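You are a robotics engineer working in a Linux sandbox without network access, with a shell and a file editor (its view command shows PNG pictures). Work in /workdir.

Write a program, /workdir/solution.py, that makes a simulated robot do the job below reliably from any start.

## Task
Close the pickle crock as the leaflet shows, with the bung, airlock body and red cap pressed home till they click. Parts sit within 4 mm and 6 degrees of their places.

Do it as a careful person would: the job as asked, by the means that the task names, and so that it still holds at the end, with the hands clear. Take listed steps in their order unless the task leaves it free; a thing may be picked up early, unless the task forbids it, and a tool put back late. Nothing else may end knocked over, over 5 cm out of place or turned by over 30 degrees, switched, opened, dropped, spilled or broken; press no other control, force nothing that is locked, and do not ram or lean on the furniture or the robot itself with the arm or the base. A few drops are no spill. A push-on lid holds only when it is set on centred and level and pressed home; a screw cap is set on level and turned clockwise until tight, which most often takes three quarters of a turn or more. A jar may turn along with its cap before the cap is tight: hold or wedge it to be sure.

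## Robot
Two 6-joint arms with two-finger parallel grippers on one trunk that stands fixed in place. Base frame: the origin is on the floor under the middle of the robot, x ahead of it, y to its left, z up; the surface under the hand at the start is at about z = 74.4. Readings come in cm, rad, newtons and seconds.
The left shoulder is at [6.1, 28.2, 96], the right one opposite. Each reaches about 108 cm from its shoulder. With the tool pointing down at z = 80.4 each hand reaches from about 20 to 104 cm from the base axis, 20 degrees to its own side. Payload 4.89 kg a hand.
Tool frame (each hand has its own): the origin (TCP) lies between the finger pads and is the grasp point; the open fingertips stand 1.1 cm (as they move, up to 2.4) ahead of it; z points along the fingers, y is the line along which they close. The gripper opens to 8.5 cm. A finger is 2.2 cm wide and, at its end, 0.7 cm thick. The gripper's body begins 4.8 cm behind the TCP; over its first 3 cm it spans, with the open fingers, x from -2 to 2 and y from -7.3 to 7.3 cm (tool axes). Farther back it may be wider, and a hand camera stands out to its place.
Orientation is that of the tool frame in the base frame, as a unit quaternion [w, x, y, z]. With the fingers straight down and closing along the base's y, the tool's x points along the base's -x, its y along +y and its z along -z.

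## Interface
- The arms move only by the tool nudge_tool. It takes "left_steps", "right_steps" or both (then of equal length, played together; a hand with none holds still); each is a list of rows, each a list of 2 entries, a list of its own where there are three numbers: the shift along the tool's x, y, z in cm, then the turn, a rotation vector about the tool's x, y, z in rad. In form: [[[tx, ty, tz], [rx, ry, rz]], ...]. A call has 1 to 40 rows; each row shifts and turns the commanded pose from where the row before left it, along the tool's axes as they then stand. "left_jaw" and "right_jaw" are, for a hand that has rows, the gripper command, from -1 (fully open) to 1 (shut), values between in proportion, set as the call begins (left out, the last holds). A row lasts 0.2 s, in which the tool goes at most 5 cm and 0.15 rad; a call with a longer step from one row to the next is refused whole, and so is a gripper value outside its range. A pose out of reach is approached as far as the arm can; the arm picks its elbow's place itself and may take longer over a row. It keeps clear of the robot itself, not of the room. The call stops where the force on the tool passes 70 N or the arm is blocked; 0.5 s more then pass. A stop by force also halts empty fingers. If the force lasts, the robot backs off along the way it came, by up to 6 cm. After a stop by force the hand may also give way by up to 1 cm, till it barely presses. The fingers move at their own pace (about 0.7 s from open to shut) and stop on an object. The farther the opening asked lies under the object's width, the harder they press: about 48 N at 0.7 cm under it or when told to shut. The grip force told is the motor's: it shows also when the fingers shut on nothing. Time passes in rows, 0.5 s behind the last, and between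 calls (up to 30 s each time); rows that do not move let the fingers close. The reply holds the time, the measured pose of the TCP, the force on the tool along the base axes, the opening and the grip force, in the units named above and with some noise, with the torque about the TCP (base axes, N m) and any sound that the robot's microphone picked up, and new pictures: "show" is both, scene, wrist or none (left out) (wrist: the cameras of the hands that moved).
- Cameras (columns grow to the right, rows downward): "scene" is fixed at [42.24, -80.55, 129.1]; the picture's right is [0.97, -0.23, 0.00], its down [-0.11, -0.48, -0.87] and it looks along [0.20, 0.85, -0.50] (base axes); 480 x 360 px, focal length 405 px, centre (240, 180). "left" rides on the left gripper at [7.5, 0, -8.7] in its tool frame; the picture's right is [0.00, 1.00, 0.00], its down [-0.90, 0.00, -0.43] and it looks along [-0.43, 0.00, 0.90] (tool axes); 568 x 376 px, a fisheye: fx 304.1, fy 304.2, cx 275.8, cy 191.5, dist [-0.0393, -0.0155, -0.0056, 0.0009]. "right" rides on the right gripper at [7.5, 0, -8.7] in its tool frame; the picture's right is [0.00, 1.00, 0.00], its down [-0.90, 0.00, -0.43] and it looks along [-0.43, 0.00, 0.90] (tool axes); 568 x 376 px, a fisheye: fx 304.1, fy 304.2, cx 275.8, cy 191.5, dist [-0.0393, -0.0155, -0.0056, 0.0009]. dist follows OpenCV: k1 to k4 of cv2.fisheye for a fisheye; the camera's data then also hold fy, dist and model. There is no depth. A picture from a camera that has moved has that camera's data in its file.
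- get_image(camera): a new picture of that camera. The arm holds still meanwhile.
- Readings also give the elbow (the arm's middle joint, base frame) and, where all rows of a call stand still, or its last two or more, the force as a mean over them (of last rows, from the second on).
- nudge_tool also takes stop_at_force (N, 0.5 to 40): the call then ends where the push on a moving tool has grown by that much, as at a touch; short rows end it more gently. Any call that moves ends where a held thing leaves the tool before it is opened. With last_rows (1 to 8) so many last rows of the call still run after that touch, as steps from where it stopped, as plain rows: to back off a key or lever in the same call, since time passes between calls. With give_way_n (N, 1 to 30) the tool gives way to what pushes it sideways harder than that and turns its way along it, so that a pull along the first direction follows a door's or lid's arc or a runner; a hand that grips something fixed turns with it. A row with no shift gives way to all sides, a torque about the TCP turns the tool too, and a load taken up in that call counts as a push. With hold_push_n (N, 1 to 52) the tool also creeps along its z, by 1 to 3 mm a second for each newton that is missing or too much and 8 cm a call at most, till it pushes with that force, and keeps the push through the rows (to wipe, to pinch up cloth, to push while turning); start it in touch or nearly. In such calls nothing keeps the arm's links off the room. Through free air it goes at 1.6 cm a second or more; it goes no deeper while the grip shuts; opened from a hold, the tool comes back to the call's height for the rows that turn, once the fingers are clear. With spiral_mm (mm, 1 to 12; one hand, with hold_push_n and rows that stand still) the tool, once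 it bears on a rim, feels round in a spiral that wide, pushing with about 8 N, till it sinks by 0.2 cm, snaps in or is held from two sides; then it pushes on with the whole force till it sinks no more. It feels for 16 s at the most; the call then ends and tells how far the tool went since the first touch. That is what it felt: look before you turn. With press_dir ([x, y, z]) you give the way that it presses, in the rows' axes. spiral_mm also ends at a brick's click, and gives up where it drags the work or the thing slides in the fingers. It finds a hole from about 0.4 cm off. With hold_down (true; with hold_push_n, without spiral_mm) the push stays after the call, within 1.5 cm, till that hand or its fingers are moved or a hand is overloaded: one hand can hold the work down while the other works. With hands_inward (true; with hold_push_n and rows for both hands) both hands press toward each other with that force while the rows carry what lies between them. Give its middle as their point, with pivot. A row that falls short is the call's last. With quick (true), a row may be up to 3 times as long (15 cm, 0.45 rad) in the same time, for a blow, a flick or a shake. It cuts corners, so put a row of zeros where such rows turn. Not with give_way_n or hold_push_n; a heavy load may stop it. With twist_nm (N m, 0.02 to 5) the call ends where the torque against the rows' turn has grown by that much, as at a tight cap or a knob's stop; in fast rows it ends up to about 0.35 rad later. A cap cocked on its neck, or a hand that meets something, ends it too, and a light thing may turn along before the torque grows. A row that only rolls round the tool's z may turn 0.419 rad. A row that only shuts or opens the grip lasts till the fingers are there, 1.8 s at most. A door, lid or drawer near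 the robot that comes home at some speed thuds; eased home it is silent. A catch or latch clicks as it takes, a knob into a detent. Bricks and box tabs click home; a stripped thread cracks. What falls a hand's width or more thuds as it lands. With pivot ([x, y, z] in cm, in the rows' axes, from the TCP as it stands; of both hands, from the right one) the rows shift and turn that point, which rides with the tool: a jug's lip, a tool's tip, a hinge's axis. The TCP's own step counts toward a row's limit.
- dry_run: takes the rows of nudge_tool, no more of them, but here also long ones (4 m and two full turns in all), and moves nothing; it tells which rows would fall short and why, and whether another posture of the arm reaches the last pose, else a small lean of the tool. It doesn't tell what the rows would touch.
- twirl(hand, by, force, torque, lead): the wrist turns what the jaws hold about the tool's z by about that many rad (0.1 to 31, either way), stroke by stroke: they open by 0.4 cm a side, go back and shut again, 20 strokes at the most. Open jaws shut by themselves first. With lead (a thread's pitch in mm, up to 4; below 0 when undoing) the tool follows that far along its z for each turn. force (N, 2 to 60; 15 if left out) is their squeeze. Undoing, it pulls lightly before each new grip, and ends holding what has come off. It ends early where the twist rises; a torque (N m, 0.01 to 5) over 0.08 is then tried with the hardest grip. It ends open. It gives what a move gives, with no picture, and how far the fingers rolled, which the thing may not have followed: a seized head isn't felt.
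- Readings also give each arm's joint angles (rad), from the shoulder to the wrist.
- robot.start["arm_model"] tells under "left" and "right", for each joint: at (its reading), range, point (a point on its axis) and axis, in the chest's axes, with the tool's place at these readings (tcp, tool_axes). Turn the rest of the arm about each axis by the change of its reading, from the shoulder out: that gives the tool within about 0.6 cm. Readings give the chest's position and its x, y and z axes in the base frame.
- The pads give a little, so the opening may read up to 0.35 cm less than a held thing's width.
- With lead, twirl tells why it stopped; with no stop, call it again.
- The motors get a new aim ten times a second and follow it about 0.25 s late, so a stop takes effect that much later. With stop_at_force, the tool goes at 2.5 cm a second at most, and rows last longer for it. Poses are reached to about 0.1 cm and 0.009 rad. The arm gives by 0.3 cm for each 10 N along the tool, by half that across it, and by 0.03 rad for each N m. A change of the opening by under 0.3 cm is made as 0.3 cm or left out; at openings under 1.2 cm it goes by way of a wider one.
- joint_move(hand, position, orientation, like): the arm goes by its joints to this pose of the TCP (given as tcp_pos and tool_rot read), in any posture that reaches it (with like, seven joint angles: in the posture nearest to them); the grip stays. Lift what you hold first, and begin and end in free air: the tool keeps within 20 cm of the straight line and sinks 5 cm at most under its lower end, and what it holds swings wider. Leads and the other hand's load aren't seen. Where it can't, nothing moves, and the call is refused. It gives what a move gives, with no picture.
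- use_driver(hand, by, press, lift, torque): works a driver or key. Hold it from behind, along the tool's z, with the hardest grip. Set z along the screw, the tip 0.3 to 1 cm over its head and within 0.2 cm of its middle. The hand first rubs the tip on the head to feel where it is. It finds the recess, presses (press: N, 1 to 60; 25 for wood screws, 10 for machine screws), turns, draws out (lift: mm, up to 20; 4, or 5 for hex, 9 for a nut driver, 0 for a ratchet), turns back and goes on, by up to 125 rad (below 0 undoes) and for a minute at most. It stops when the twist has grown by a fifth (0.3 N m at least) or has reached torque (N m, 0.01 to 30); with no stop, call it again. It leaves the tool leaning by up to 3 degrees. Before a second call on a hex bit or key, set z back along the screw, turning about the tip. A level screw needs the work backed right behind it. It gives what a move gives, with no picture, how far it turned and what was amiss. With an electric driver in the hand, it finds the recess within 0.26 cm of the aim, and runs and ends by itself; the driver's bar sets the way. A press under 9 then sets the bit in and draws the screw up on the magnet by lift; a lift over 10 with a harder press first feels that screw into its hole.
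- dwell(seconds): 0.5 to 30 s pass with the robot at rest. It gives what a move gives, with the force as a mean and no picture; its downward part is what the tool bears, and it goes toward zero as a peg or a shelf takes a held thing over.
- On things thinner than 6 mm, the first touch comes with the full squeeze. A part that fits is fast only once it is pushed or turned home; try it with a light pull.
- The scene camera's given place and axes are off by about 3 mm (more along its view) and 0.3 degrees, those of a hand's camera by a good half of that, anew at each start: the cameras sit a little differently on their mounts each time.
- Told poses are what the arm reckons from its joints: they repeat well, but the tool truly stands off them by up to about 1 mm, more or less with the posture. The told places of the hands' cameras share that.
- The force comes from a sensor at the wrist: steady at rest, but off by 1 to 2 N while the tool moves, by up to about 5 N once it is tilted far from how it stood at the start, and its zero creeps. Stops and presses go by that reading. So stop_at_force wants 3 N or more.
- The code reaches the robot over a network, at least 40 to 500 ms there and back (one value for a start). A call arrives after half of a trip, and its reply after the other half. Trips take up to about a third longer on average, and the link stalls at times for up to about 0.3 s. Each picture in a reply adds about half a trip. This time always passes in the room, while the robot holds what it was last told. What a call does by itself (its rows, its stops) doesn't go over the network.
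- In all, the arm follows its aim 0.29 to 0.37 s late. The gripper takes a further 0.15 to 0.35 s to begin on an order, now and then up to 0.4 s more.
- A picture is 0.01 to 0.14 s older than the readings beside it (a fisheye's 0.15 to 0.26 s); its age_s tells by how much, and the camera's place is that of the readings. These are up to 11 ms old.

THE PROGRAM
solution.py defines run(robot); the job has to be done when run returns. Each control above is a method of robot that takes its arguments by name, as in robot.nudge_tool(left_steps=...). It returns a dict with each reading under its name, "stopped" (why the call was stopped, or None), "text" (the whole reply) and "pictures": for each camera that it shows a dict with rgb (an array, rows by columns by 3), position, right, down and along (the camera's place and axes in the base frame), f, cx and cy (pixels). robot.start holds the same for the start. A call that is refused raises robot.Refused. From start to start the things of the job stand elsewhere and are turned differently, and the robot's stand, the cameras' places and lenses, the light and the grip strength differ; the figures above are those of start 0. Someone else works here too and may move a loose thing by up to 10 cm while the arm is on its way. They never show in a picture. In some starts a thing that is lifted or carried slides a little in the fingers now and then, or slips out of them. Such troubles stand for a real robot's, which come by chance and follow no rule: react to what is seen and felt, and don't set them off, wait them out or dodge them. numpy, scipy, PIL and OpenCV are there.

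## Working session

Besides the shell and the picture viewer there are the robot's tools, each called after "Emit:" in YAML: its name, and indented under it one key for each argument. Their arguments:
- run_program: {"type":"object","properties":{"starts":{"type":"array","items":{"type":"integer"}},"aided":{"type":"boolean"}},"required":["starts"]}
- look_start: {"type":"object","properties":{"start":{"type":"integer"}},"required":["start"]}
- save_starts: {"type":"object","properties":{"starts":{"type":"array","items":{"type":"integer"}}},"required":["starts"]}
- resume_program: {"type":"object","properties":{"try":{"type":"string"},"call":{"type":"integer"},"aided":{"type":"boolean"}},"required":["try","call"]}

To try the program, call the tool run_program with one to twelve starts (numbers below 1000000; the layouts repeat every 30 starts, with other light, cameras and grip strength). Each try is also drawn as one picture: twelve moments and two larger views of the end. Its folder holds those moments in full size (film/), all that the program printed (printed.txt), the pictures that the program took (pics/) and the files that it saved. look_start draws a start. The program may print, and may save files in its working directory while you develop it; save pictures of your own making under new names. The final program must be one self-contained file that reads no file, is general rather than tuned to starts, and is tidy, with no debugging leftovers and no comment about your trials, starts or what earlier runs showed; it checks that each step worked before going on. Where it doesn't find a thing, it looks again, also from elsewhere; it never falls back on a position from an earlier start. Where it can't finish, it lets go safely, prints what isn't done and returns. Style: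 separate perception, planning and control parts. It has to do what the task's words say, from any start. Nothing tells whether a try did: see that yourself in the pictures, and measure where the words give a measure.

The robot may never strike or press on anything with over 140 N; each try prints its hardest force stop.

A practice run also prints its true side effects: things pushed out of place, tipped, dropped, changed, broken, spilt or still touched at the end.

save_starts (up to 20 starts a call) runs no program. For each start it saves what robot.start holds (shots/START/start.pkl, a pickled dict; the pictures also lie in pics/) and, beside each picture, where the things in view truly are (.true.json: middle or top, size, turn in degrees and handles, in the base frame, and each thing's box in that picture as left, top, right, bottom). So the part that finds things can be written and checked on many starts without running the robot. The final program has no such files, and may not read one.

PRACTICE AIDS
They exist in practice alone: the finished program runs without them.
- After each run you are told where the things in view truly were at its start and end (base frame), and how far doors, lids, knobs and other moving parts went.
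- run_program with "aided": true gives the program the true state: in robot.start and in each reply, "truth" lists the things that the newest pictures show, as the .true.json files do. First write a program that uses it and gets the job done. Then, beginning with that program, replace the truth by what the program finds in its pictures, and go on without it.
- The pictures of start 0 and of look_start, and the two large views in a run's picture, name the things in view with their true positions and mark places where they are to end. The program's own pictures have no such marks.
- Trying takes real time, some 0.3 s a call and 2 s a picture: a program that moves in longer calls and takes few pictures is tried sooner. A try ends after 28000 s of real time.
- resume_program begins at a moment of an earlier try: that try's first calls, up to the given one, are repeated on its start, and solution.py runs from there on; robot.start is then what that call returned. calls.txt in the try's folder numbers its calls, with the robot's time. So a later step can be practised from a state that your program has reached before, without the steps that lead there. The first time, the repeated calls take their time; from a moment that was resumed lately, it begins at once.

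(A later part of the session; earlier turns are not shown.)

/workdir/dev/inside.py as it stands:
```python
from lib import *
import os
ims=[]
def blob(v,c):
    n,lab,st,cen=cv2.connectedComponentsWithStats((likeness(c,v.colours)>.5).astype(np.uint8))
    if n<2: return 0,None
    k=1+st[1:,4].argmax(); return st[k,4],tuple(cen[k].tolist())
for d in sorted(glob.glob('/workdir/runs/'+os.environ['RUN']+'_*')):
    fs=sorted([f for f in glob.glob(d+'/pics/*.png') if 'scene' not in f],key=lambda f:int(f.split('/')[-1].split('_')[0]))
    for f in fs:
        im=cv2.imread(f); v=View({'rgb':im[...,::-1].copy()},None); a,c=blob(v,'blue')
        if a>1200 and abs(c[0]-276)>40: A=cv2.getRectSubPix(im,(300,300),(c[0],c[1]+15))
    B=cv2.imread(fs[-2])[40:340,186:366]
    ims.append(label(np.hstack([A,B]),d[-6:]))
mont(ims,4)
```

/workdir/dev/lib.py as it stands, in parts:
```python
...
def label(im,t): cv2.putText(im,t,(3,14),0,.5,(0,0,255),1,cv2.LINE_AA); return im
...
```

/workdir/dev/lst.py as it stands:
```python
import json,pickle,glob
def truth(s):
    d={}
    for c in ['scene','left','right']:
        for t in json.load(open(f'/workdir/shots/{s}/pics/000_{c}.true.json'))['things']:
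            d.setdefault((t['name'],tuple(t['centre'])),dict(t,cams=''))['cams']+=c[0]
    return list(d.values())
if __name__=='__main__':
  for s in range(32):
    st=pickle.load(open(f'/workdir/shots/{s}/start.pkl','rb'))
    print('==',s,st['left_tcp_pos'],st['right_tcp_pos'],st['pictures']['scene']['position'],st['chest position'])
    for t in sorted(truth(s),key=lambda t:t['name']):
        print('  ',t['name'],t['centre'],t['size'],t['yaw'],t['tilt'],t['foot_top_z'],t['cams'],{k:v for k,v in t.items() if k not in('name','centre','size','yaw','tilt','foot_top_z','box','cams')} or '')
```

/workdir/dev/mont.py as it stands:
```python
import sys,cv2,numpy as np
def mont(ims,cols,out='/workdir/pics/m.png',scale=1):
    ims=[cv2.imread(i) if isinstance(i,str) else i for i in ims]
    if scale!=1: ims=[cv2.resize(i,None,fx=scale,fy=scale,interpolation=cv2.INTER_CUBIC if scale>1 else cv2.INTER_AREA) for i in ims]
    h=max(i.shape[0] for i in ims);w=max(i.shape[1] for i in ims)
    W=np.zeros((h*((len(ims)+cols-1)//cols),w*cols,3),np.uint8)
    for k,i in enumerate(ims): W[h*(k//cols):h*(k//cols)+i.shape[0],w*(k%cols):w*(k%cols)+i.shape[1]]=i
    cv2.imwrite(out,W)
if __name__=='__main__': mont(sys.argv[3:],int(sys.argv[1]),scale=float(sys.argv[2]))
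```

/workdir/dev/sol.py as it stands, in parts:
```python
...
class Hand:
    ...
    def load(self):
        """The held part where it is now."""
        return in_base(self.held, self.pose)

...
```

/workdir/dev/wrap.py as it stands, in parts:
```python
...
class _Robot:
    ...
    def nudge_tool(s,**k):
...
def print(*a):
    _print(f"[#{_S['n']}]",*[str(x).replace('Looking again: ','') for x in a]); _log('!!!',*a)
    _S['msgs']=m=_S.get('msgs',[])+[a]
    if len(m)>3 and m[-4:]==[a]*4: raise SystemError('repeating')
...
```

View /workdir/pics/m.png

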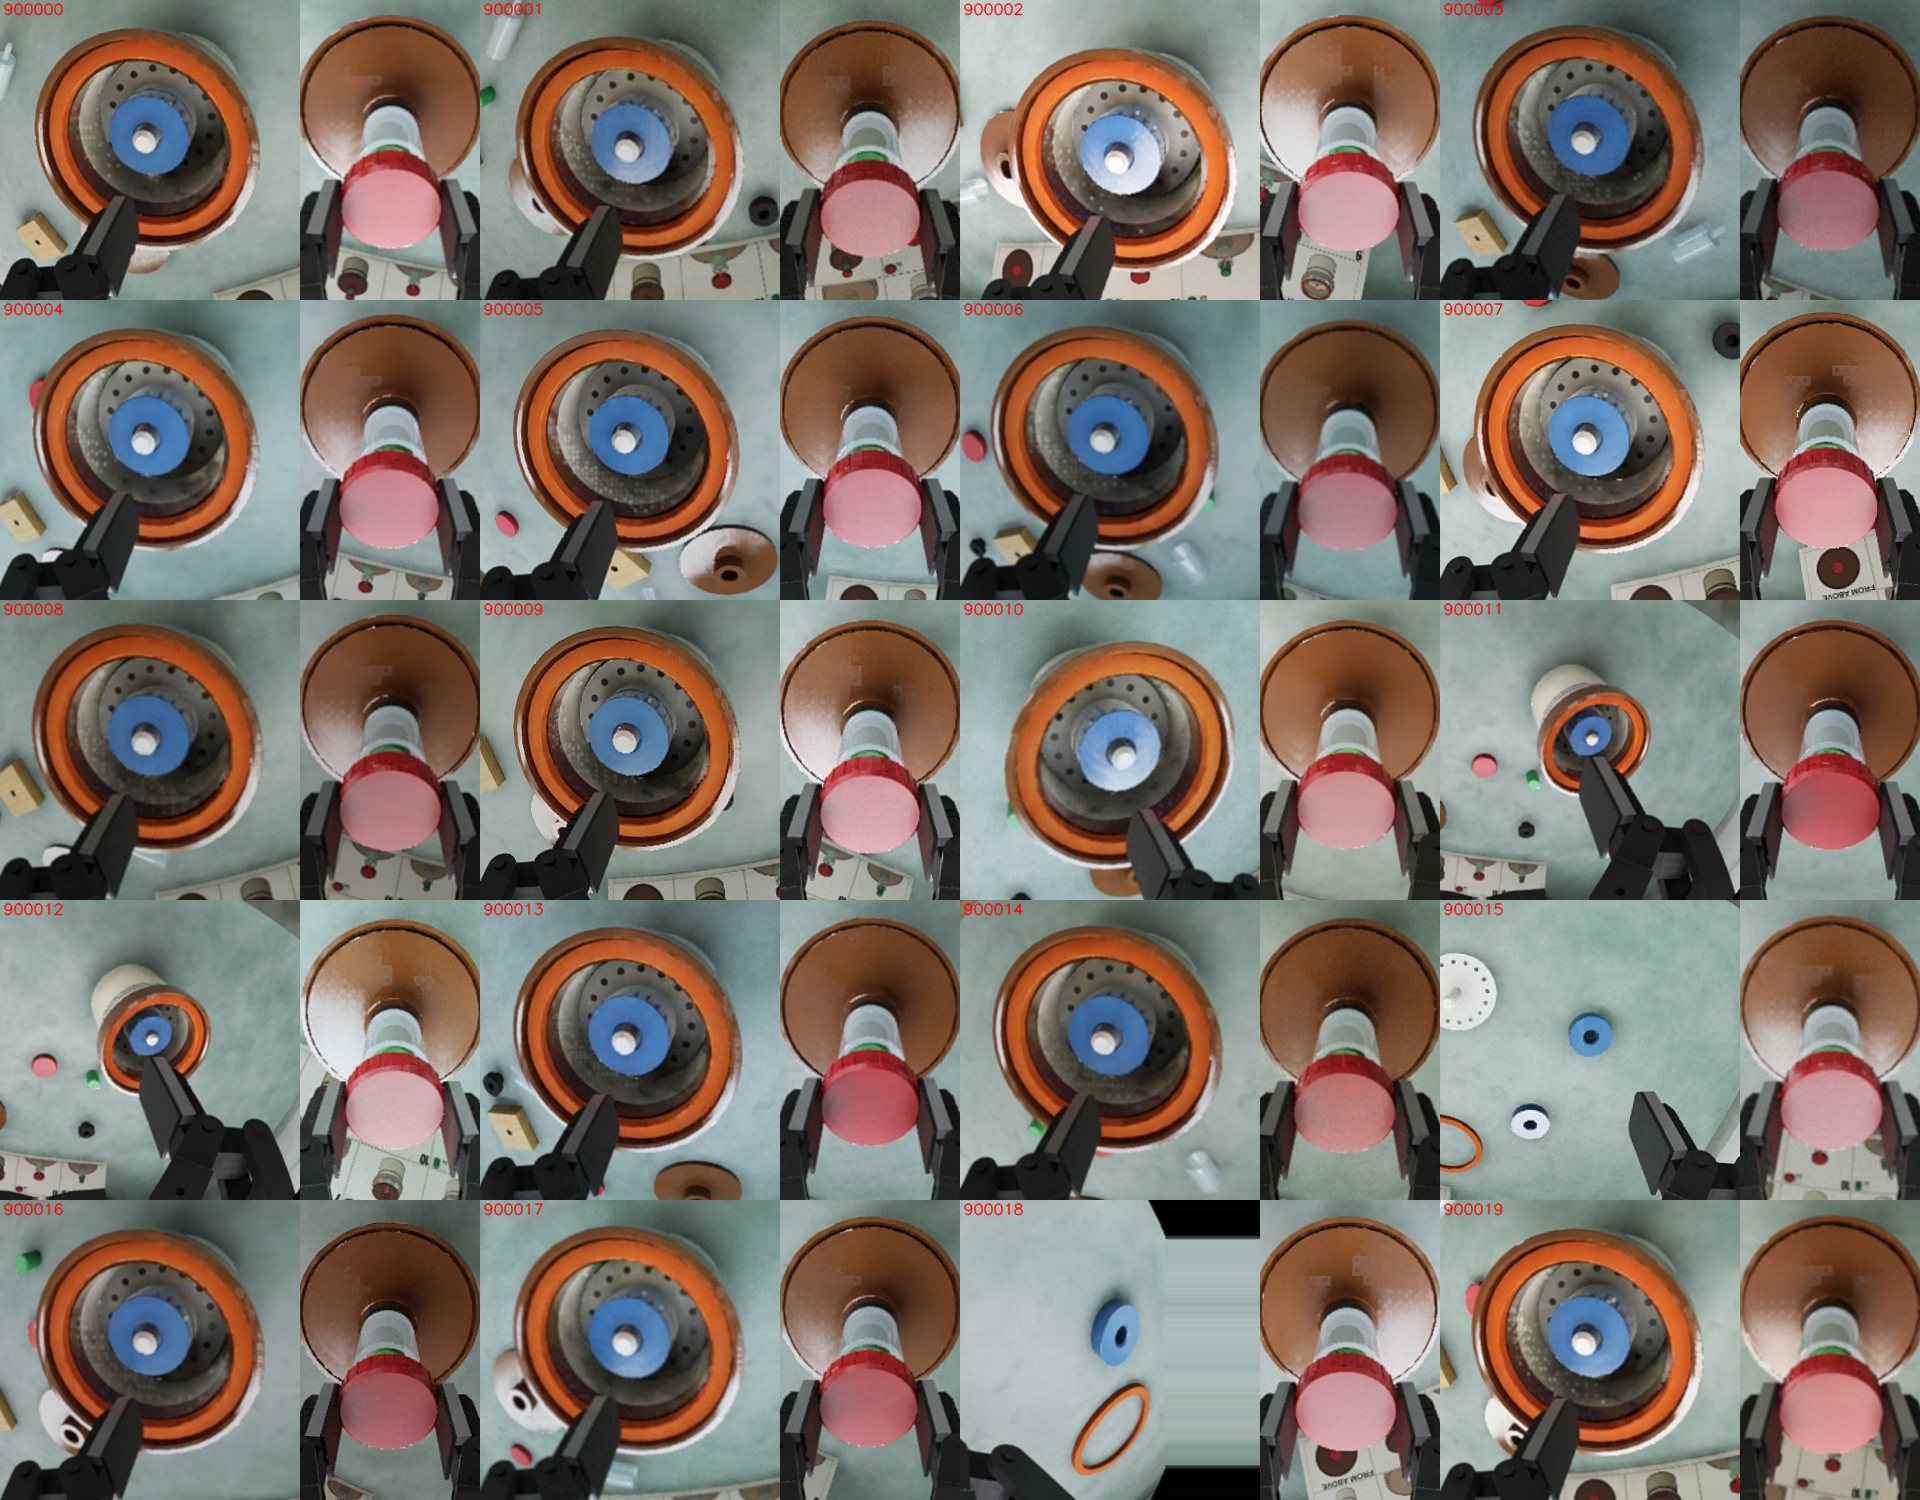

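Emit:
run_program:
  starts: [900020,900021,900022,900023,900024,900025,900026,900027,900028,900029]

```text
start 900020: the program ran to its end; ended at 425 s after 178 calls; force stops 0; side effects: none; picture: runs/046_start900020/film.png
truly, at the start (base frame, cm): pickle crock middle [67.0, 4.4, 80.8], turned 104.0 degrees; brine plate middle [50.7, 24.6, 76.0], turned -22.0 degrees; crock weight middle [63.6, 29.5, 74.4], turned -85.0 degrees; crock weight middle [52.4, 38.2, 74.4], turned -174.0 degrees; crock gasket middle [79.5, 34.2, 74.0], turned 5.0 degrees; crock lid middle [72.2, -16.9, 75.0], turned -81.0 degrees; airlock float middle [57.5, -14.7, 75.1], turned 9.0 degrees; rubber bung middle [45.2, 1.1, 74.8], turned 47.0 degrees; airlock body middle [49.9, -34.3, 75.3], turned -43.0 degrees; airlock cap middle [43.7, -19.1, 74.2], turned -154.0 degrees; airlock holder middle [61.3, -30.8, 74.7], turned -95.0 degrees
truly, at the end (base frame, cm): pickle crock middle [67.0, 4.4, 80.8], turned 104.0 degrees; crock lid middle [67.1, 4.4, 88.9], turned -67.0 degrees; airlock float middle [67.1, 4.5, 94.5], turned 22.0 degrees; rubber bung middle [67.1, 4.4, 90.4], turned 59.0 degrees; airlock body middle [67.1, 4.4, 93.3], turned -137.0 degrees; airlock cap middle [67.1, 4.5, 96.7], turned -139.0 degrees; airlock holder middle [61.3, -30.8, 74.7], turned -95.0 degrees
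Looking again: the brine plate is no longer where it was seen.
The crock is closed.

start 900021: the program ran to its end; ended at 377 s after 166 calls; force stops 0; side effects: none; picture: runs/046_start900021/film.png
truly, at the start (base frame, cm): pickle crock middle [74.9, 10.6, 81.8], turned -105.0 degrees; brine plate middle [68.6, 28.7, 77.0], turned -121.0 degrees; crock weight middle [52.6, 30.8, 75.3], turned 20.0 degrees; crock weight middle [95.4, 40.8, 75.3], turned 43.0 degrees; crock gasket middle [85.1, 27.3, 74.9], turned -93.0 degrees; crock lid middle [84.3, -10.1, 75.9], turned -30.0 degrees; airlock float middle [57.3, -25.5, 76.1], turned 115.0 degrees; rubber bung middle [70.7, -12.0, 75.7], turned -46.0 degrees; airlock body middle [63.0, -18.7, 76.2], turned 67.0 degrees; airlock cap middle [49.4, -0.5, 75.2], turned 104.0 degrees; airlock holder middle [71.7, -22.7, 75.7], turned -95.0 degrees
truly, at the end (base frame, cm): pickle crock middle [74.9, 10.6, 81.8], turned -105.0 degrees; crock gasket middle [75.0, 10.8, 87.9], turned -107.0 degrees; crock lid middle [75.0, 10.7, 89.8], turned -15.0 degrees; airlock float middle [75.1, 10.7, 95.4], turned 144.0 degrees; rubber bung middle [75.0, 10.7, 91.3], turned -31.0 degrees; airlock body middle [75.0, 10.7, 94.2], turned -133.0 degrees; airlock cap middle [75.0, 10.7, 97.6], turned 120.0 degrees
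The crock is closed.

start 900022: the program ran to its end; ended at 530 s after 231 calls; force stops 0; side effects: none; picture: runs/046_start900022/film.png
truly, at the start (base frame, cm): pickle crock middle [64.1, 12.1, 81.5], turned -99.0 degrees; brine plate middle [52.5, 28.2, 76.7], turned 100.0 degrees; crock weight middle [84.2, 52.6, 75.1], turned -25.0 degrees; crock weight middle [71.6, 49.9, 75.1], turned 75.0 degrees; crock gasket middle [82.9, 35.4, 74.7], turned 1.0 degrees; crock lid middle [91.4, 13.1, 75.7], turned -64.0 degrees; airlock float middle [70.0, 27.4, 75.8], turned -107.0 degrees; rubber bung middle [96.2, -2.0, 75.5], turned -2.0 degrees; airlock body middle [79.1, 3.6, 76.0], turned -172.0 degrees; airlock cap middle [55.1, -7.0, 74.9], turned -18.0 degrees; airlock holder middle [83.6, -4.9, 75.4], turned -77.0 degrees
truly, at the end (base frame, cm): pickle crock middle [64.1, 12.1, 81.5], turned -99.0 degrees; crock gasket middle [64.1, 12.0, 87.7], turned -15.0 degrees; crock lid middle [64.2, 12.2, 89.6], turned -64.0 degrees; airlock float middle [64.3, 12.2, 95.2], turned -136.0 degrees; rubber bung middle [64.2, 12.2, 91.1], turned 14.0 degrees; airlock body middle [64.2, 12.2, 94.0], turned -136.0 degrees; airlock cap middle [64.2, 12.2, 97.4], turned -3.0 degrees
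Looking again: the airlock body does not go in.
The crock is closed.

start 900023: the program ran to its end; ended at 380 s after 165 calls; force stops 0; side effects: none; picture: runs/046_start900023/film.png
truly, at the start (base frame, cm): pickle crock middle [79.5, -4.1, 80.4], turned 78.0 degrees; brine plate middle [60.3, 15.6, 75.6], turned -97.0 degrees; crock weight middle [49.2, 4.5, 73.9], turned 20.0 degrees; crock weight middle [89.7, 28.8, 73.9], turned -120.0 degrees; crock gasket middle [86.3, 15.0, 73.5], turned -77.0 degrees; crock lid middle [82.5, -25.9, 74.5], turned -104.0 degrees; airlock float middle [57.7, -9.7, 74.7], turned 127.0 degrees; rubber bung middle [64.0, -5.0, 74.3], turned -98.0 degrees; airlock body middle [70.2, -23.3, 74.9], turned 47.0 degrees; airlock cap middle [56.1, -33.3, 73.8], turned 53.0 degrees; airlock holder middle [68.5, -33.5, 74.3], turned -101.0 degrees
truly, at the end (base frame, cm): pickle crock middle [79.5, -4.1, 80.4], turned 78.0 degrees; brine plate middle [79.5, -4.0, 83.1], turned -112.0 degrees; crock weight middle [79.5, -4.0, 83.6], turned 20.0 degrees; crock weight middle [79.5, -4.1, 81.9], turned -150.0 degrees; crock gasket middle [79.5, -4.0, 86.5], turned -91.0 degrees; crock lid middle [79.6, -4.0, 88.4], turned -88.0 degrees; airlock float middle [79.6, -4.0, 94.0], turned 130.0 degrees; rubber bung middle [79.6, -4.0, 89.9], turned -127.0 degrees; airlock body middle [79.6, -4.0, 92.8], turned -151.0 degrees; airlock cap middle [79.6, -4.0, 96.2], turned 68.0 degrees
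The crock is closed.

start 900024: the program ran to its end; ended at 617 s after 241 calls; force stops 0; side effects: none; picture: runs/046_start900024/film.png
truly, at the start (base frame, cm): pickle crock middle [83.5, 10.7, 82.2], turned 7.0 degrees; brine plate middle [72.1, 30.4, 77.4], turned -78.0 degrees; crock weight middle [77.0, 49.3, 75.8], turned 163.0 degrees; crock weight middle [93.2, 46.9, 75.8], turned -124.0 degrees; crock gasket middle [88.9, 32.1, 75.4], turned -77.0 degrees; crock lid middle [97.1, -4.5, 76.4], turned -172.0 degrees; airlock float middle [83.5, -3.6, 76.5], turned -54.0 degrees; rubber bung middle [102.8, 11.2, 76.2], turned -156.0 degrees; airlock body middle [64.4, 15.5, 76.7], turned 76.0 degrees; airlock cap middle [76.1, -9.4, 75.6], turned -126.0 degrees
truly, at the end (base frame, cm): pickle crock middle [83.5, 10.6, 82.2], turned 5.0 degrees; crock gasket middle [83.6, 10.7, 88.4], turned -92.0 degrees; crock lid middle [83.5, 10.5, 90.3], turned -157.0 degrees; rubber bung middle [83.5, 10.5, 91.8], turned -153.0 degrees; airlock body middle [83.5, 10.5, 94.7], turned 89.0 degrees; airlock cap middle [83.5, 10.5, 98.1], turned -111.0 degrees
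Looking again: the weight is no longer where it was seen.
Looking again: the weight slipped out of the fingers.
The crock is closed.

start 900025: the program ran to its end; ended at 404 s after 174 calls; force stops 0; side effects: none; picture: runs/046_start900025/film.png
truly, at the start (base frame, cm): pickle crock middle [77.3, -2.4, 80.7], turned -6.0 degrees; brine plate middle [59.8, 8.7, 75.9], turned 120.0 degrees; crock weight middle [67.7, 36.5, 74.3], turned -34.0 degrees; crock weight middle [88.9, 34.3, 74.3], turned -83.0 degrees; crock gasket middle [87.9, 20.1, 73.9], turned -6.0 degrees; crock lid middle [92.1, -20.5, 74.9], turned -88.0 degrees; airlock float middle [95.1, -36.7, 75.0], turned -45.0 degrees; rubber bung middle [69.8, -26.1, 74.7], turned 82.0 degrees; airlock body middle [51.8, -22.3, 75.2], turned -60.0 degrees; airlock cap middle [80.0, -25.3, 74.1], turned -123.0 degrees; airlock holder middle [78.4, -33.6, 74.6], turned -90.0 degrees
truly, at the end (base frame, cm): pickle crock middle [77.4, -2.4, 80.7], turned -6.0 degrees; brine plate middle [77.4, -2.3, 83.4], turned 163.0 degrees; crock weight middle [77.5, -2.2, 84.0], turned -65.0 degrees; crock weight middle [77.4, -2.3, 82.3], turned -112.0 degrees; crock gasket middle [77.4, -2.2, 86.9], turned -21.0 degrees; crock lid middle [77.4, -2.4, 88.8], turned -72.0 degrees; airlock float middle [77.5, -2.4, 94.3], turned -28.0 degrees; rubber bung middle [77.4, -2.4, 90.3], turned 97.0 degrees; airlock body middle [77.4, -2.4, 93.1], turned -149.0 degrees; airlock cap middle [77.4, -2.4, 96.5], turned 176.0 degrees
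Looking again: the brine plate is no longer where it was seen.
The crock is closed.

start 900026: the program ran to its end; ended at 404 s after 183 calls; force stops 0; side effects: none; picture: runs/046_start900026/film.png
truly, at the start (base frame, cm): pickle crock middle [76.9, 3.6, 82.1], turned -168.0 degrees; brine plate middle [52.8, 18.9, 77.3], turned -2.0 degrees; crock weight middle [62.2, 45.8, 75.7], turned -4.0 degrees; crock weight middle [70.2, 20.9, 75.7], turned -174.0 degrees; crock gasket middle [83.8, 29.0, 75.3], turned -111.0 degrees; crock lid middle [75.4, -17.8, 76.3], turned 7.0 degrees; airlock float middle [60.7, -40.5, 76.4], turned 174.0 degrees; rubber bung middle [60.1, 0.0, 76.1], turned 66.0 degrees; airlock body middle [92.7, -8.0, 76.6], turned 7.0 degrees; airlock cap middle [50.2, -10.6, 75.5], turned -62.0 degrees; airlock holder middle [74.5, -31.1, 76.0], turned -90.0 degrees
truly, at the end (base frame, cm): pickle crock middle [76.9, 3.6, 82.1], turned -168.0 degrees; brine plate middle [76.9, 3.6, 84.8], turned -2.0 degrees; crock weight middle [77.0, 3.6, 85.4], turned -34.0 degrees; crock weight middle [76.9, 3.6, 83.7], turned 172.0 degrees; crock gasket middle [76.9, 3.7, 88.3], turned -127.0 degrees; crock lid middle [77.0, 3.7, 90.2], turned -38.0 degrees; airlock float middle [77.0, 3.7, 95.8], turned -157.0 degrees; rubber bung middle [77.0, 3.7, 91.7], turned 66.0 degrees; airlock body middle [77.0, 3.7, 94.6], turned -136.0 degrees; airlock cap middle [77.0, 3.7, 98.0], turned -47.0 degrees
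The crock is closed.

start 900027: the program ran to its end; ended at 516 s after 185 calls; force stops 0; side effects: none; picture: runs/046_start900027/film.png
truly, at the start (base frame, cm): pickle crock middle [84.4, 11.2, 81.8], turned 83.0 degrees; brine plate middle [61.1, 10.4, 77.0], turned -110.0 degrees; crock weight middle [81.3, 49.9, 75.3], turned 142.0 degrees; crock weight middle [63.6, 46.4, 75.3], turned -15.0 degrees; crock gasket middle [77.4, 31.9, 74.9], turned -108.0 degrees; crock lid middle [91.0, -6.9, 75.9], turned -82.0 degrees; airlock float middle [71.9, 1.1, 76.1], turned -111.0 degrees; rubber bung middle [94.3, -18.9, 75.7], turned 23.0 degrees; airlock body middle [75.6, -12.6, 76.2], turned 160.0 degrees; airlock cap middle [51.5, -8.3, 75.2], turned -131.0 degrees
truly, at the end (base frame, cm): pickle crock middle [84.4, 11.2, 81.8], turned 83.0 degrees; crock gasket middle [84.4, 11.2, 87.9], turned -137.0 degrees; crock lid middle [84.5, 11.0, 89.8], turned -64.0 degrees; rubber bung middle [84.5, 11.0, 91.3], turned 40.0 degrees; airlock body middle [84.5, 11.0, 94.2], turned -133.0 degrees; airlock cap middle [84.5, 11.0, 97.6], turned -116.0 degrees
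The crock is closed.

start 900028: the program ran to its end; ended at 529 s after 200 calls; force stops 0; side effects: none; picture: runs/046_start900028/film.png
truly, at the start (base frame, cm): pickle crock middle [70.3, 9.7, 82.0], turned -83.0 degrees; brine plate middle [51.2, 22.2, 77.2], turned 128.0 degrees; crock weight middle [65.3, 24.6, 75.6], turned -19.0 degrees; crock weight middle [52.5, 37.6, 75.6], turned -150.0 degrees; crock gasket middle [71.9, 41.4, 75.2], turned 33.0 degrees; crock lid middle [78.5, -7.5, 76.2], turned 97.0 degrees; airlock float middle [57.0, 11.5, 76.3], turned -50.0 degrees; rubber bung middle [82.2, 11.6, 76.0], turned -34.0 degrees; airlock body middle [87.9, -27.6, 76.5], turned -51.0 degrees; airlock cap middle [63.2, -11.3, 75.4], turned -96.0 degrees; airlock holder middle [77.9, -20.1, 75.9], turned -80.0 degrees
truly, at the end (base frame, cm): pickle crock middle [70.4, 9.7, 82.0], turned -83.0 degrees; crock gasket middle [70.4, 9.9, 88.2], turned 2.0 degrees; crock lid middle [70.4, 9.8, 90.1], turned 113.0 degrees; airlock float middle [70.3, 9.8, 95.6], turned -51.0 degrees; rubber bung middle [70.4, 9.8, 91.6], turned -15.0 degrees; airlock body middle [70.4, 9.8, 94.4], turned -136.0 degrees; airlock cap middle [70.4, 9.8, 97.9], turned -81.0 degrees
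The crock is closed.

start 900029: the program ran to its end; ended at 402 s after 169 calls; force stops 0; side effects: none; picture: runs/046_start900029/film.png
truly, at the start (base frame, cm): pickle crock middle [74.2, -6.4, 80.6], turned 17.0 degrees; brine plate middle [53.4, -1.3, 75.8], turned -147.0 degrees; crock weight middle [59.4, 14.1, 74.1], turned -88.0 degrees; crock weight middle [59.7, 38.4, 74.1], turned -82.0 degrees; crock gasket middle [78.0, 12.0, 73.7], turned -89.0 degrees; crock lid middle [84.4, -23.1, 74.7], turned -88.0 degrees; airlock float middle [89.0, -10.3, 74.9], turned -88.0 degrees; rubber bung middle [59.1, -44.6, 74.5], turned -67.0 degrees; airlock body middle [58.9, -13.5, 75.0], turned 24.0 degrees; airlock cap middle [63.4, -27.7, 74.0], turned 85.0 degrees; airlock holder middle [72.2, -38.0, 74.5], turned -85.0 degrees
truly, at the end (base frame, cm): pickle crock middle [74.2, -6.4, 80.6], turned 17.0 degrees; brine plate middle [74.2, -6.4, 83.3], turned -117.0 degrees; crock weight middle [74.2, -6.3, 82.1], turned -103.0 degrees; crock weight middle [74.1, -6.5, 83.8], turned -127.0 degrees; crock gasket middle [74.3, -6.2, 86.7], turned -89.0 degrees; crock lid middle [74.3, -6.4, 88.6], turned -73.0 degrees; airlock float middle [74.5, -6.3, 94.2], turned 166.0 degrees; rubber bung middle [74.3, -6.4, 90.1], turned -37.0 degrees; airlock body middle [74.3, -6.4, 93.0], turned -151.0 degrees; airlock cap middle [74.3, -6.4, 96.4], turned 99.0 degrees
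The crock is closed.
```

```bash
cd /workdir && cat > /tmp/p.py <<'E'
from lib import *
def pics(d): return sorted([f for f in glob.glob('/workdir/runs/'+d+'/pics/*.png') if 'scene' not in f],key=lambda f:int(f.split('/')[-1].split('_')[0]))
ims=[label(cv2.imread(f),'19 '+f.split('/')[-1]) for f in pics('045_start900019')[10:16]]
ims+=[label(cv2.imread(f),'18 '+f.split('/')[-1]) for f in pics('045_start900018')[20:23]]
mont(ims,3)
E
dev/py
```

```text
(no output)
```

View /workdir/pics/m.png

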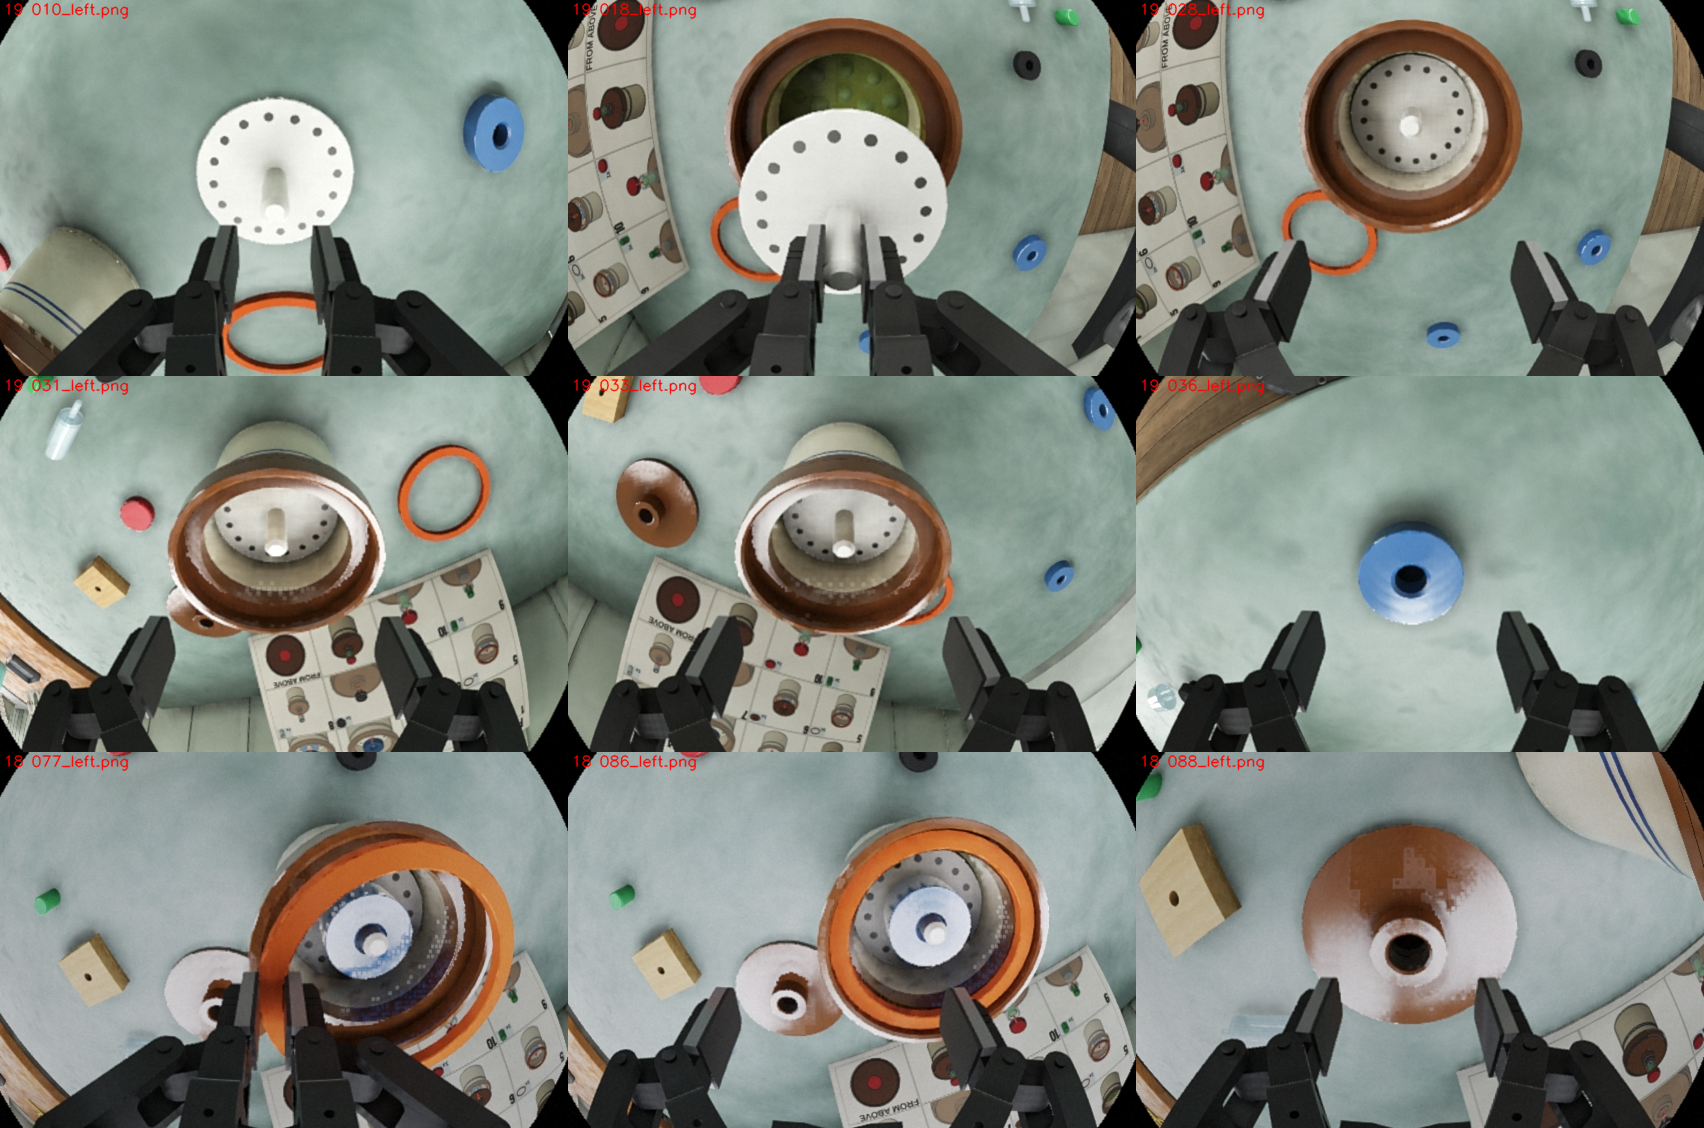

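```bash
cd /workdir && RUN='046' dev/py inside.py 2>&1 | tail -3; cp pics/m.png pics/m46.png; cat > /tmp/p.py <<'E'
from lib import *
def pics(d): return sorted([f for f in glob.glob('/workdir/runs/'+d+'/pics/*.png') if 'scene' not in f],key=lambda f:int(f.split('/')[-1].split('_')[0]))
F=pics('046_start900022'); print([f.split('/')[-1][:-4] for f in F])
ims=[label(cv2.imread(f)[:340,96:456].copy(),f.split('/')[-1]) for f in F[27:42]]
mont(ims,5)
E
dev/py
```

```text
['000_left', '000_right', '001_right', '001_left', '002_left', '002_right', '004_right', '004_left', '005_right', '005_left', '010_left', '018_left', '028_left', '030_left', '038_left', '048_left', '050_left', '058_left', '068_left', '070_left', '077_left', '086_left', '088_left', '095_left', '104_left', '108_right', '115_right', '122_right', '124_right', '126_right', '132_right', '144_right', '146_right', '148_right', '150_right', '156_right', '167_right', '177_right', '187_right', '194_left', '194_right', '195_left', '195_right', '196_left', '196_right', '198_left', '198_right', '201_right', '203_right', '205_right', '211_right', '222_right', '225_left', '231_left', '239_left', '241_left', '247_left', '256_left']
```

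View /workdir/pics/m46.png

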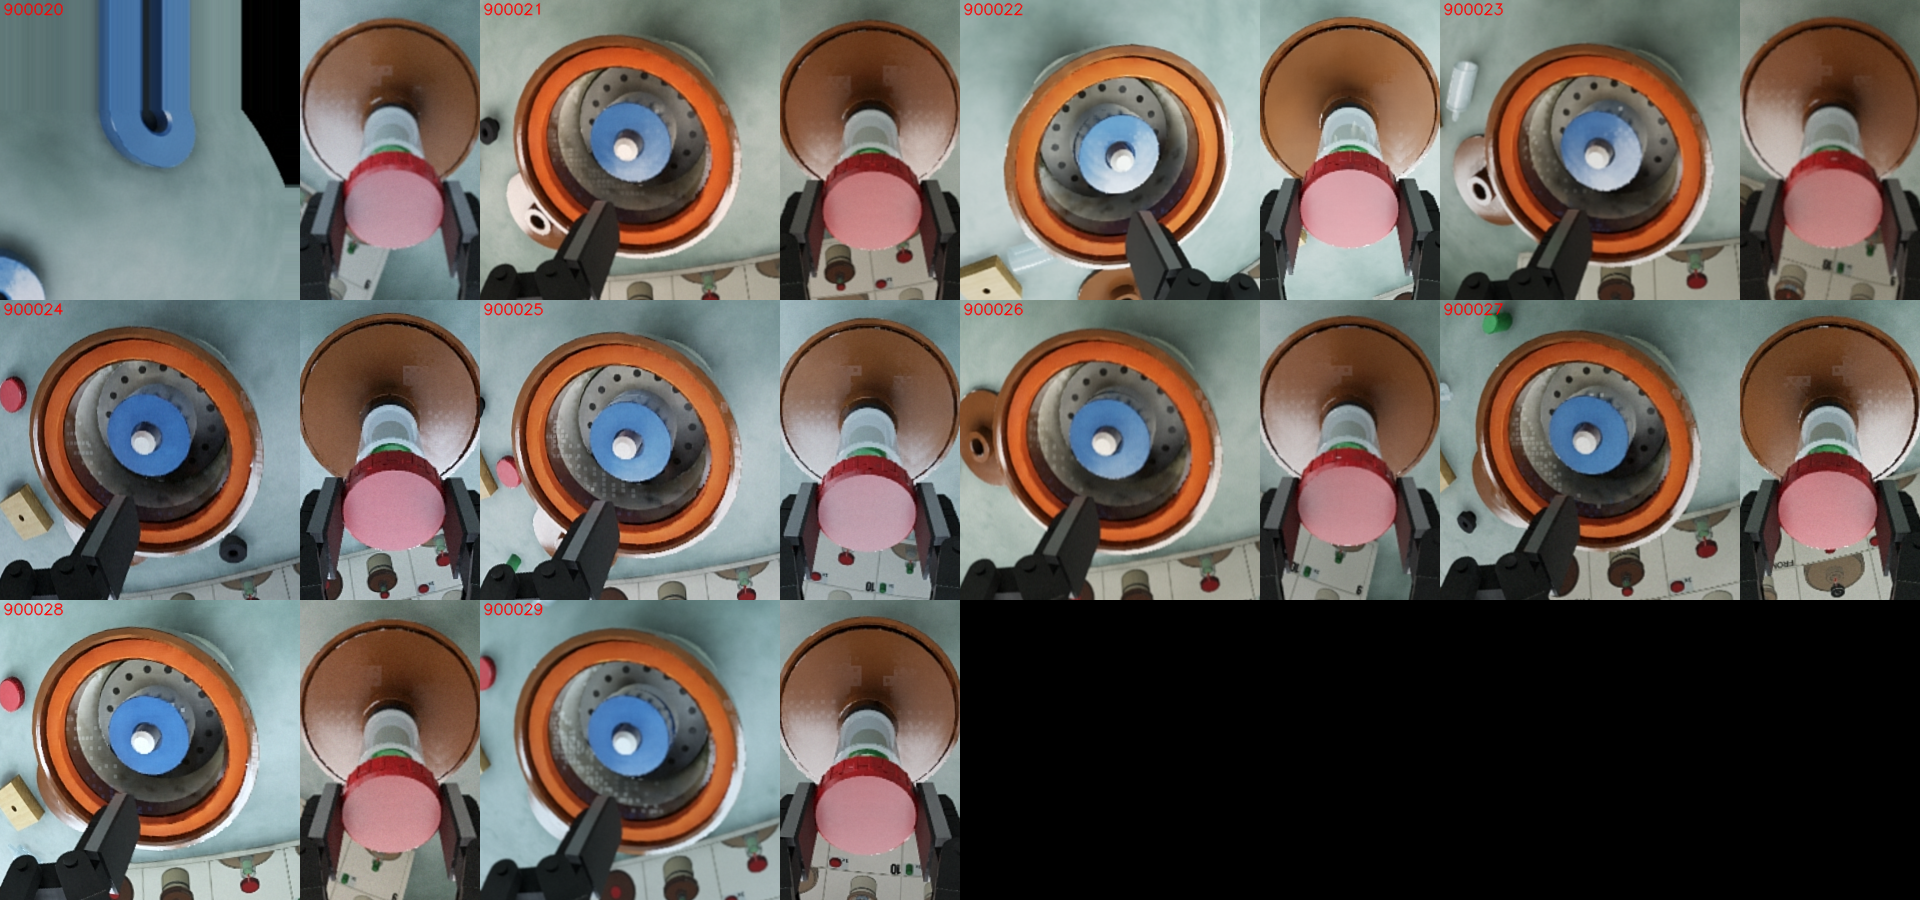

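View /workdir/pics/m.png

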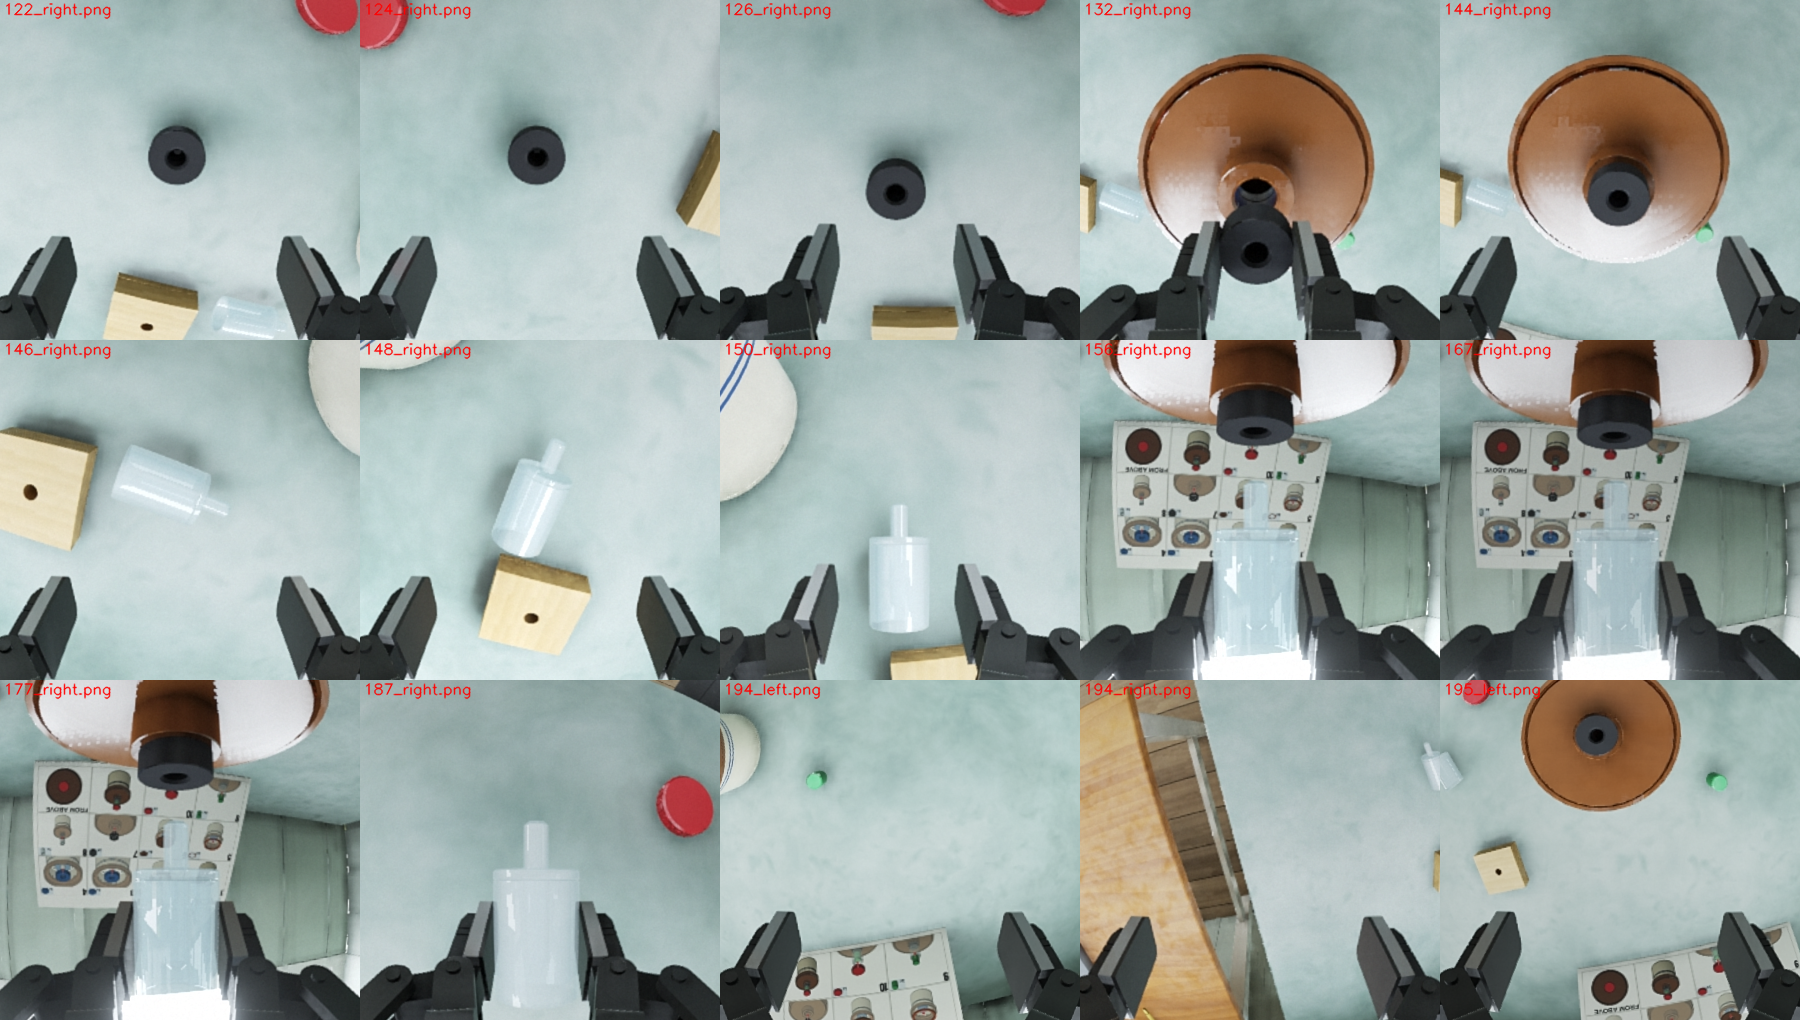

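```bash
cd /workdir && sed -n 128,175p runs/046_start900022/calls.txt | tr '\n' ';' | sed 's/ s nudge_tool//g'; python - <<'E'
import json
for n in ('150_right','156_right','167_right','177_right','211_right'):
    j=json.load(open(f'/workdir/runs/046_start900022/pics/{n}.json')); print(n,{k:j[k] for k in j if k in('position','time','along','age_s')})
E
cat > solution.py <<'E'
def run(robot):
    s=robot.start
    print(s['text'][:900])
    r=robot.nudge_tool(right_steps=[[[0,0,0],[0,0,0]]]*2,show='both')
    for t in r['truth']:
        if t['name'] in('airlock body','rubber bung','crock lid'): print(t)
E
```

```text
128 294.6;129 295.7;130 298.9;131 300.9;132 302.8;133 308.8;134 309.9;135 311.2;136 312.7;137 314.4;138 315.5;139 317.3;140 326.2;141 327.1;142 328.9;143 330.0;144 331.1;145 332.4;146 333.9;147 335.5;148 336.7;149 345.1;150 346.0;151 347.8;152 348.9;153 350.0;154 352.7;155 354.2;156 355.9;157 357.1;158 366.0;159 366.9;160 368.6;161 373.5;162 374.7;163 376.1;164 379.7;165 380.9;166 382.6;167 384.5;168 388.9;169 391.8;170 394.2;171 396.8;172 399.2;173 401.0;174 412.2;175 413.4;150_right {'position': [79.05, 4.19, 94.14], 'along': [-0.0138, 0.0812, -0.9966], 'age_s': 0.229}
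156_right {'position': [53.11, 6.12, 97.51], 'along': [0.8653, 0.495, -0.0782], 'age_s': 0.219}
167_right {'position': [52.89, 5.85, 97.36], 'along': [0.8627, 0.5001, -0.0751], 'age_s': 0.217}
177_right {'position': [52.8, 5.81, 97.26], 'along': [0.8654, 0.4961, -0.0703], 'age_s': 0.235}
211_right {'position': [53.33, 5.85, 100.71], 'along': [0.8129, 0.4789, -0.3314], 'age_s': 0.216}
```

Emit:
resume_program:
  try: "046_start900022"
  call: 138
  aided: true

```text
start 900022: the program ran to its end; ended at 317 s after 1 calls; force stops 0; side effects: pk lock is still touched; picture: runs/047_start900022/film.png
truly, at the start (base frame, cm): pickle crock middle [64.1, 12.1, 81.5], turned -99.0 degrees; brine plate middle [52.5, 28.2, 76.7], turned 100.0 degrees; crock weight middle [84.2, 52.6, 75.1], turned -25.0 degrees; crock weight middle [71.6, 49.9, 75.1], turned 75.0 degrees; crock gasket middle [82.9, 35.4, 74.7], turned 1.0 degrees; crock lid middle [91.4, 13.1, 75.7], turned -64.0 degrees; airlock float middle [70.0, 27.4, 75.8], turned -107.0 degrees; rubber bung middle [96.2, -2.0, 75.5], turned -2.0 degrees; airlock body middle [79.1, 3.6, 76.0], turned -172.0 degrees; airlock cap middle [55.1, -7.0, 74.9], turned -18.0 degrees; airlock holder middle [83.6, -4.9, 75.4], turned -77.0 degrees
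truly, at the end (base frame, cm): pickle crock middle [64.1, 12.1, 81.5], turned -99.0 degrees; brine plate middle [64.2, 12.2, 84.2], turned 85.0 degrees; crock weight middle [64.2, 12.3, 84.8], turned -55.0 degrees; crock weight middle [64.3, 12.1, 83.1], turned 46.0 degrees; crock gasket middle [64.1, 12.0, 87.7], turned -15.0 degrees; crock lid middle [64.2, 12.3, 89.6], turned -64.0 degrees; airlock float middle [70.0, 27.4, 75.8], turned -107.0 degrees; rubber bung middle [64.2, 12.3, 91.1], turned 14.0 degrees; airlock body middle [63.9, 12.1, 95.9], turned -135.0 degrees; airlock cap middle [55.1, -7.0, 74.9], turned -18.0 degrees; airlock holder middle [83.6, -4.9, 75.4], turned -77.0 degrees
time: 315.5
left_tcp_pos: [35.02, 39.08, 109.95]
left_tool_rot: [-0.001, 0.001, 1.0, 0.001]
left_force: [0.3, 0.1, 0.8]
left_wrist_torque: [0.0, 0.04, 0.0]
left_grip_width: 8.53
left_grip_force: 0.1
left_joint angles: [-0.375, -0.578, 0.0, 2.084, 1.506, 1.573, -0.377]
left_elbow: [-15.31, 32.9, 131.59]
right_tcp_pos: [62.82, 11.51, 97.44]
right_tool_rot: [0.487, -0.224, 0.834, 0.13]
right_force: [-0.5, -2.0, 2.3]
right_wrist_torque: [0.16, 0.1, 0.24]
right_grip_width: 3.35
right_grip_force: 39.7
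right_joint angles: [0.606, 0.639, 0.0, 1.782, 3.477, 1.642, 0.04]
right_elbow: [26.48, -26.99, 130.11]
right joints allow a turn about the tool's z of: [2.967, -2.967]
chest position: [0.01, -0.01, 95.98]
chest axes: [[1.0, 0.0, 0.0], [0.0, 1.0, 0.0], [0.0, 0.0, 1.0]]
stopped in row 3 (right hand): the force on the tool changed by as much as was asked; the commanded pose now lies on the row's li
{'name': 'crock lid', 'centre': [64.2, 12.3, 89.6], 'size': [13.4, 13.4, 2.9], 'yaw': -64.0, 'tilt': 0, 'foot_top_z': [88.1, 91.0]}
{'name': 'rubber bung', 'centre': [64.2, 12.3, 91.1], 'size': [3.4, 3.4, 2.5], 'yaw': 14.0, 'tilt': 0, 'foot_top_z': [89.8, 92.4]}
{'name': 'airlock body', 'centre': [63.9, 12.1, 95.9], 'size': [3.5, 3.5, 7.2], 'yaw': -135.0, 'tilt': 0, 'foot_top_z': [92.3, 99.6]}
```

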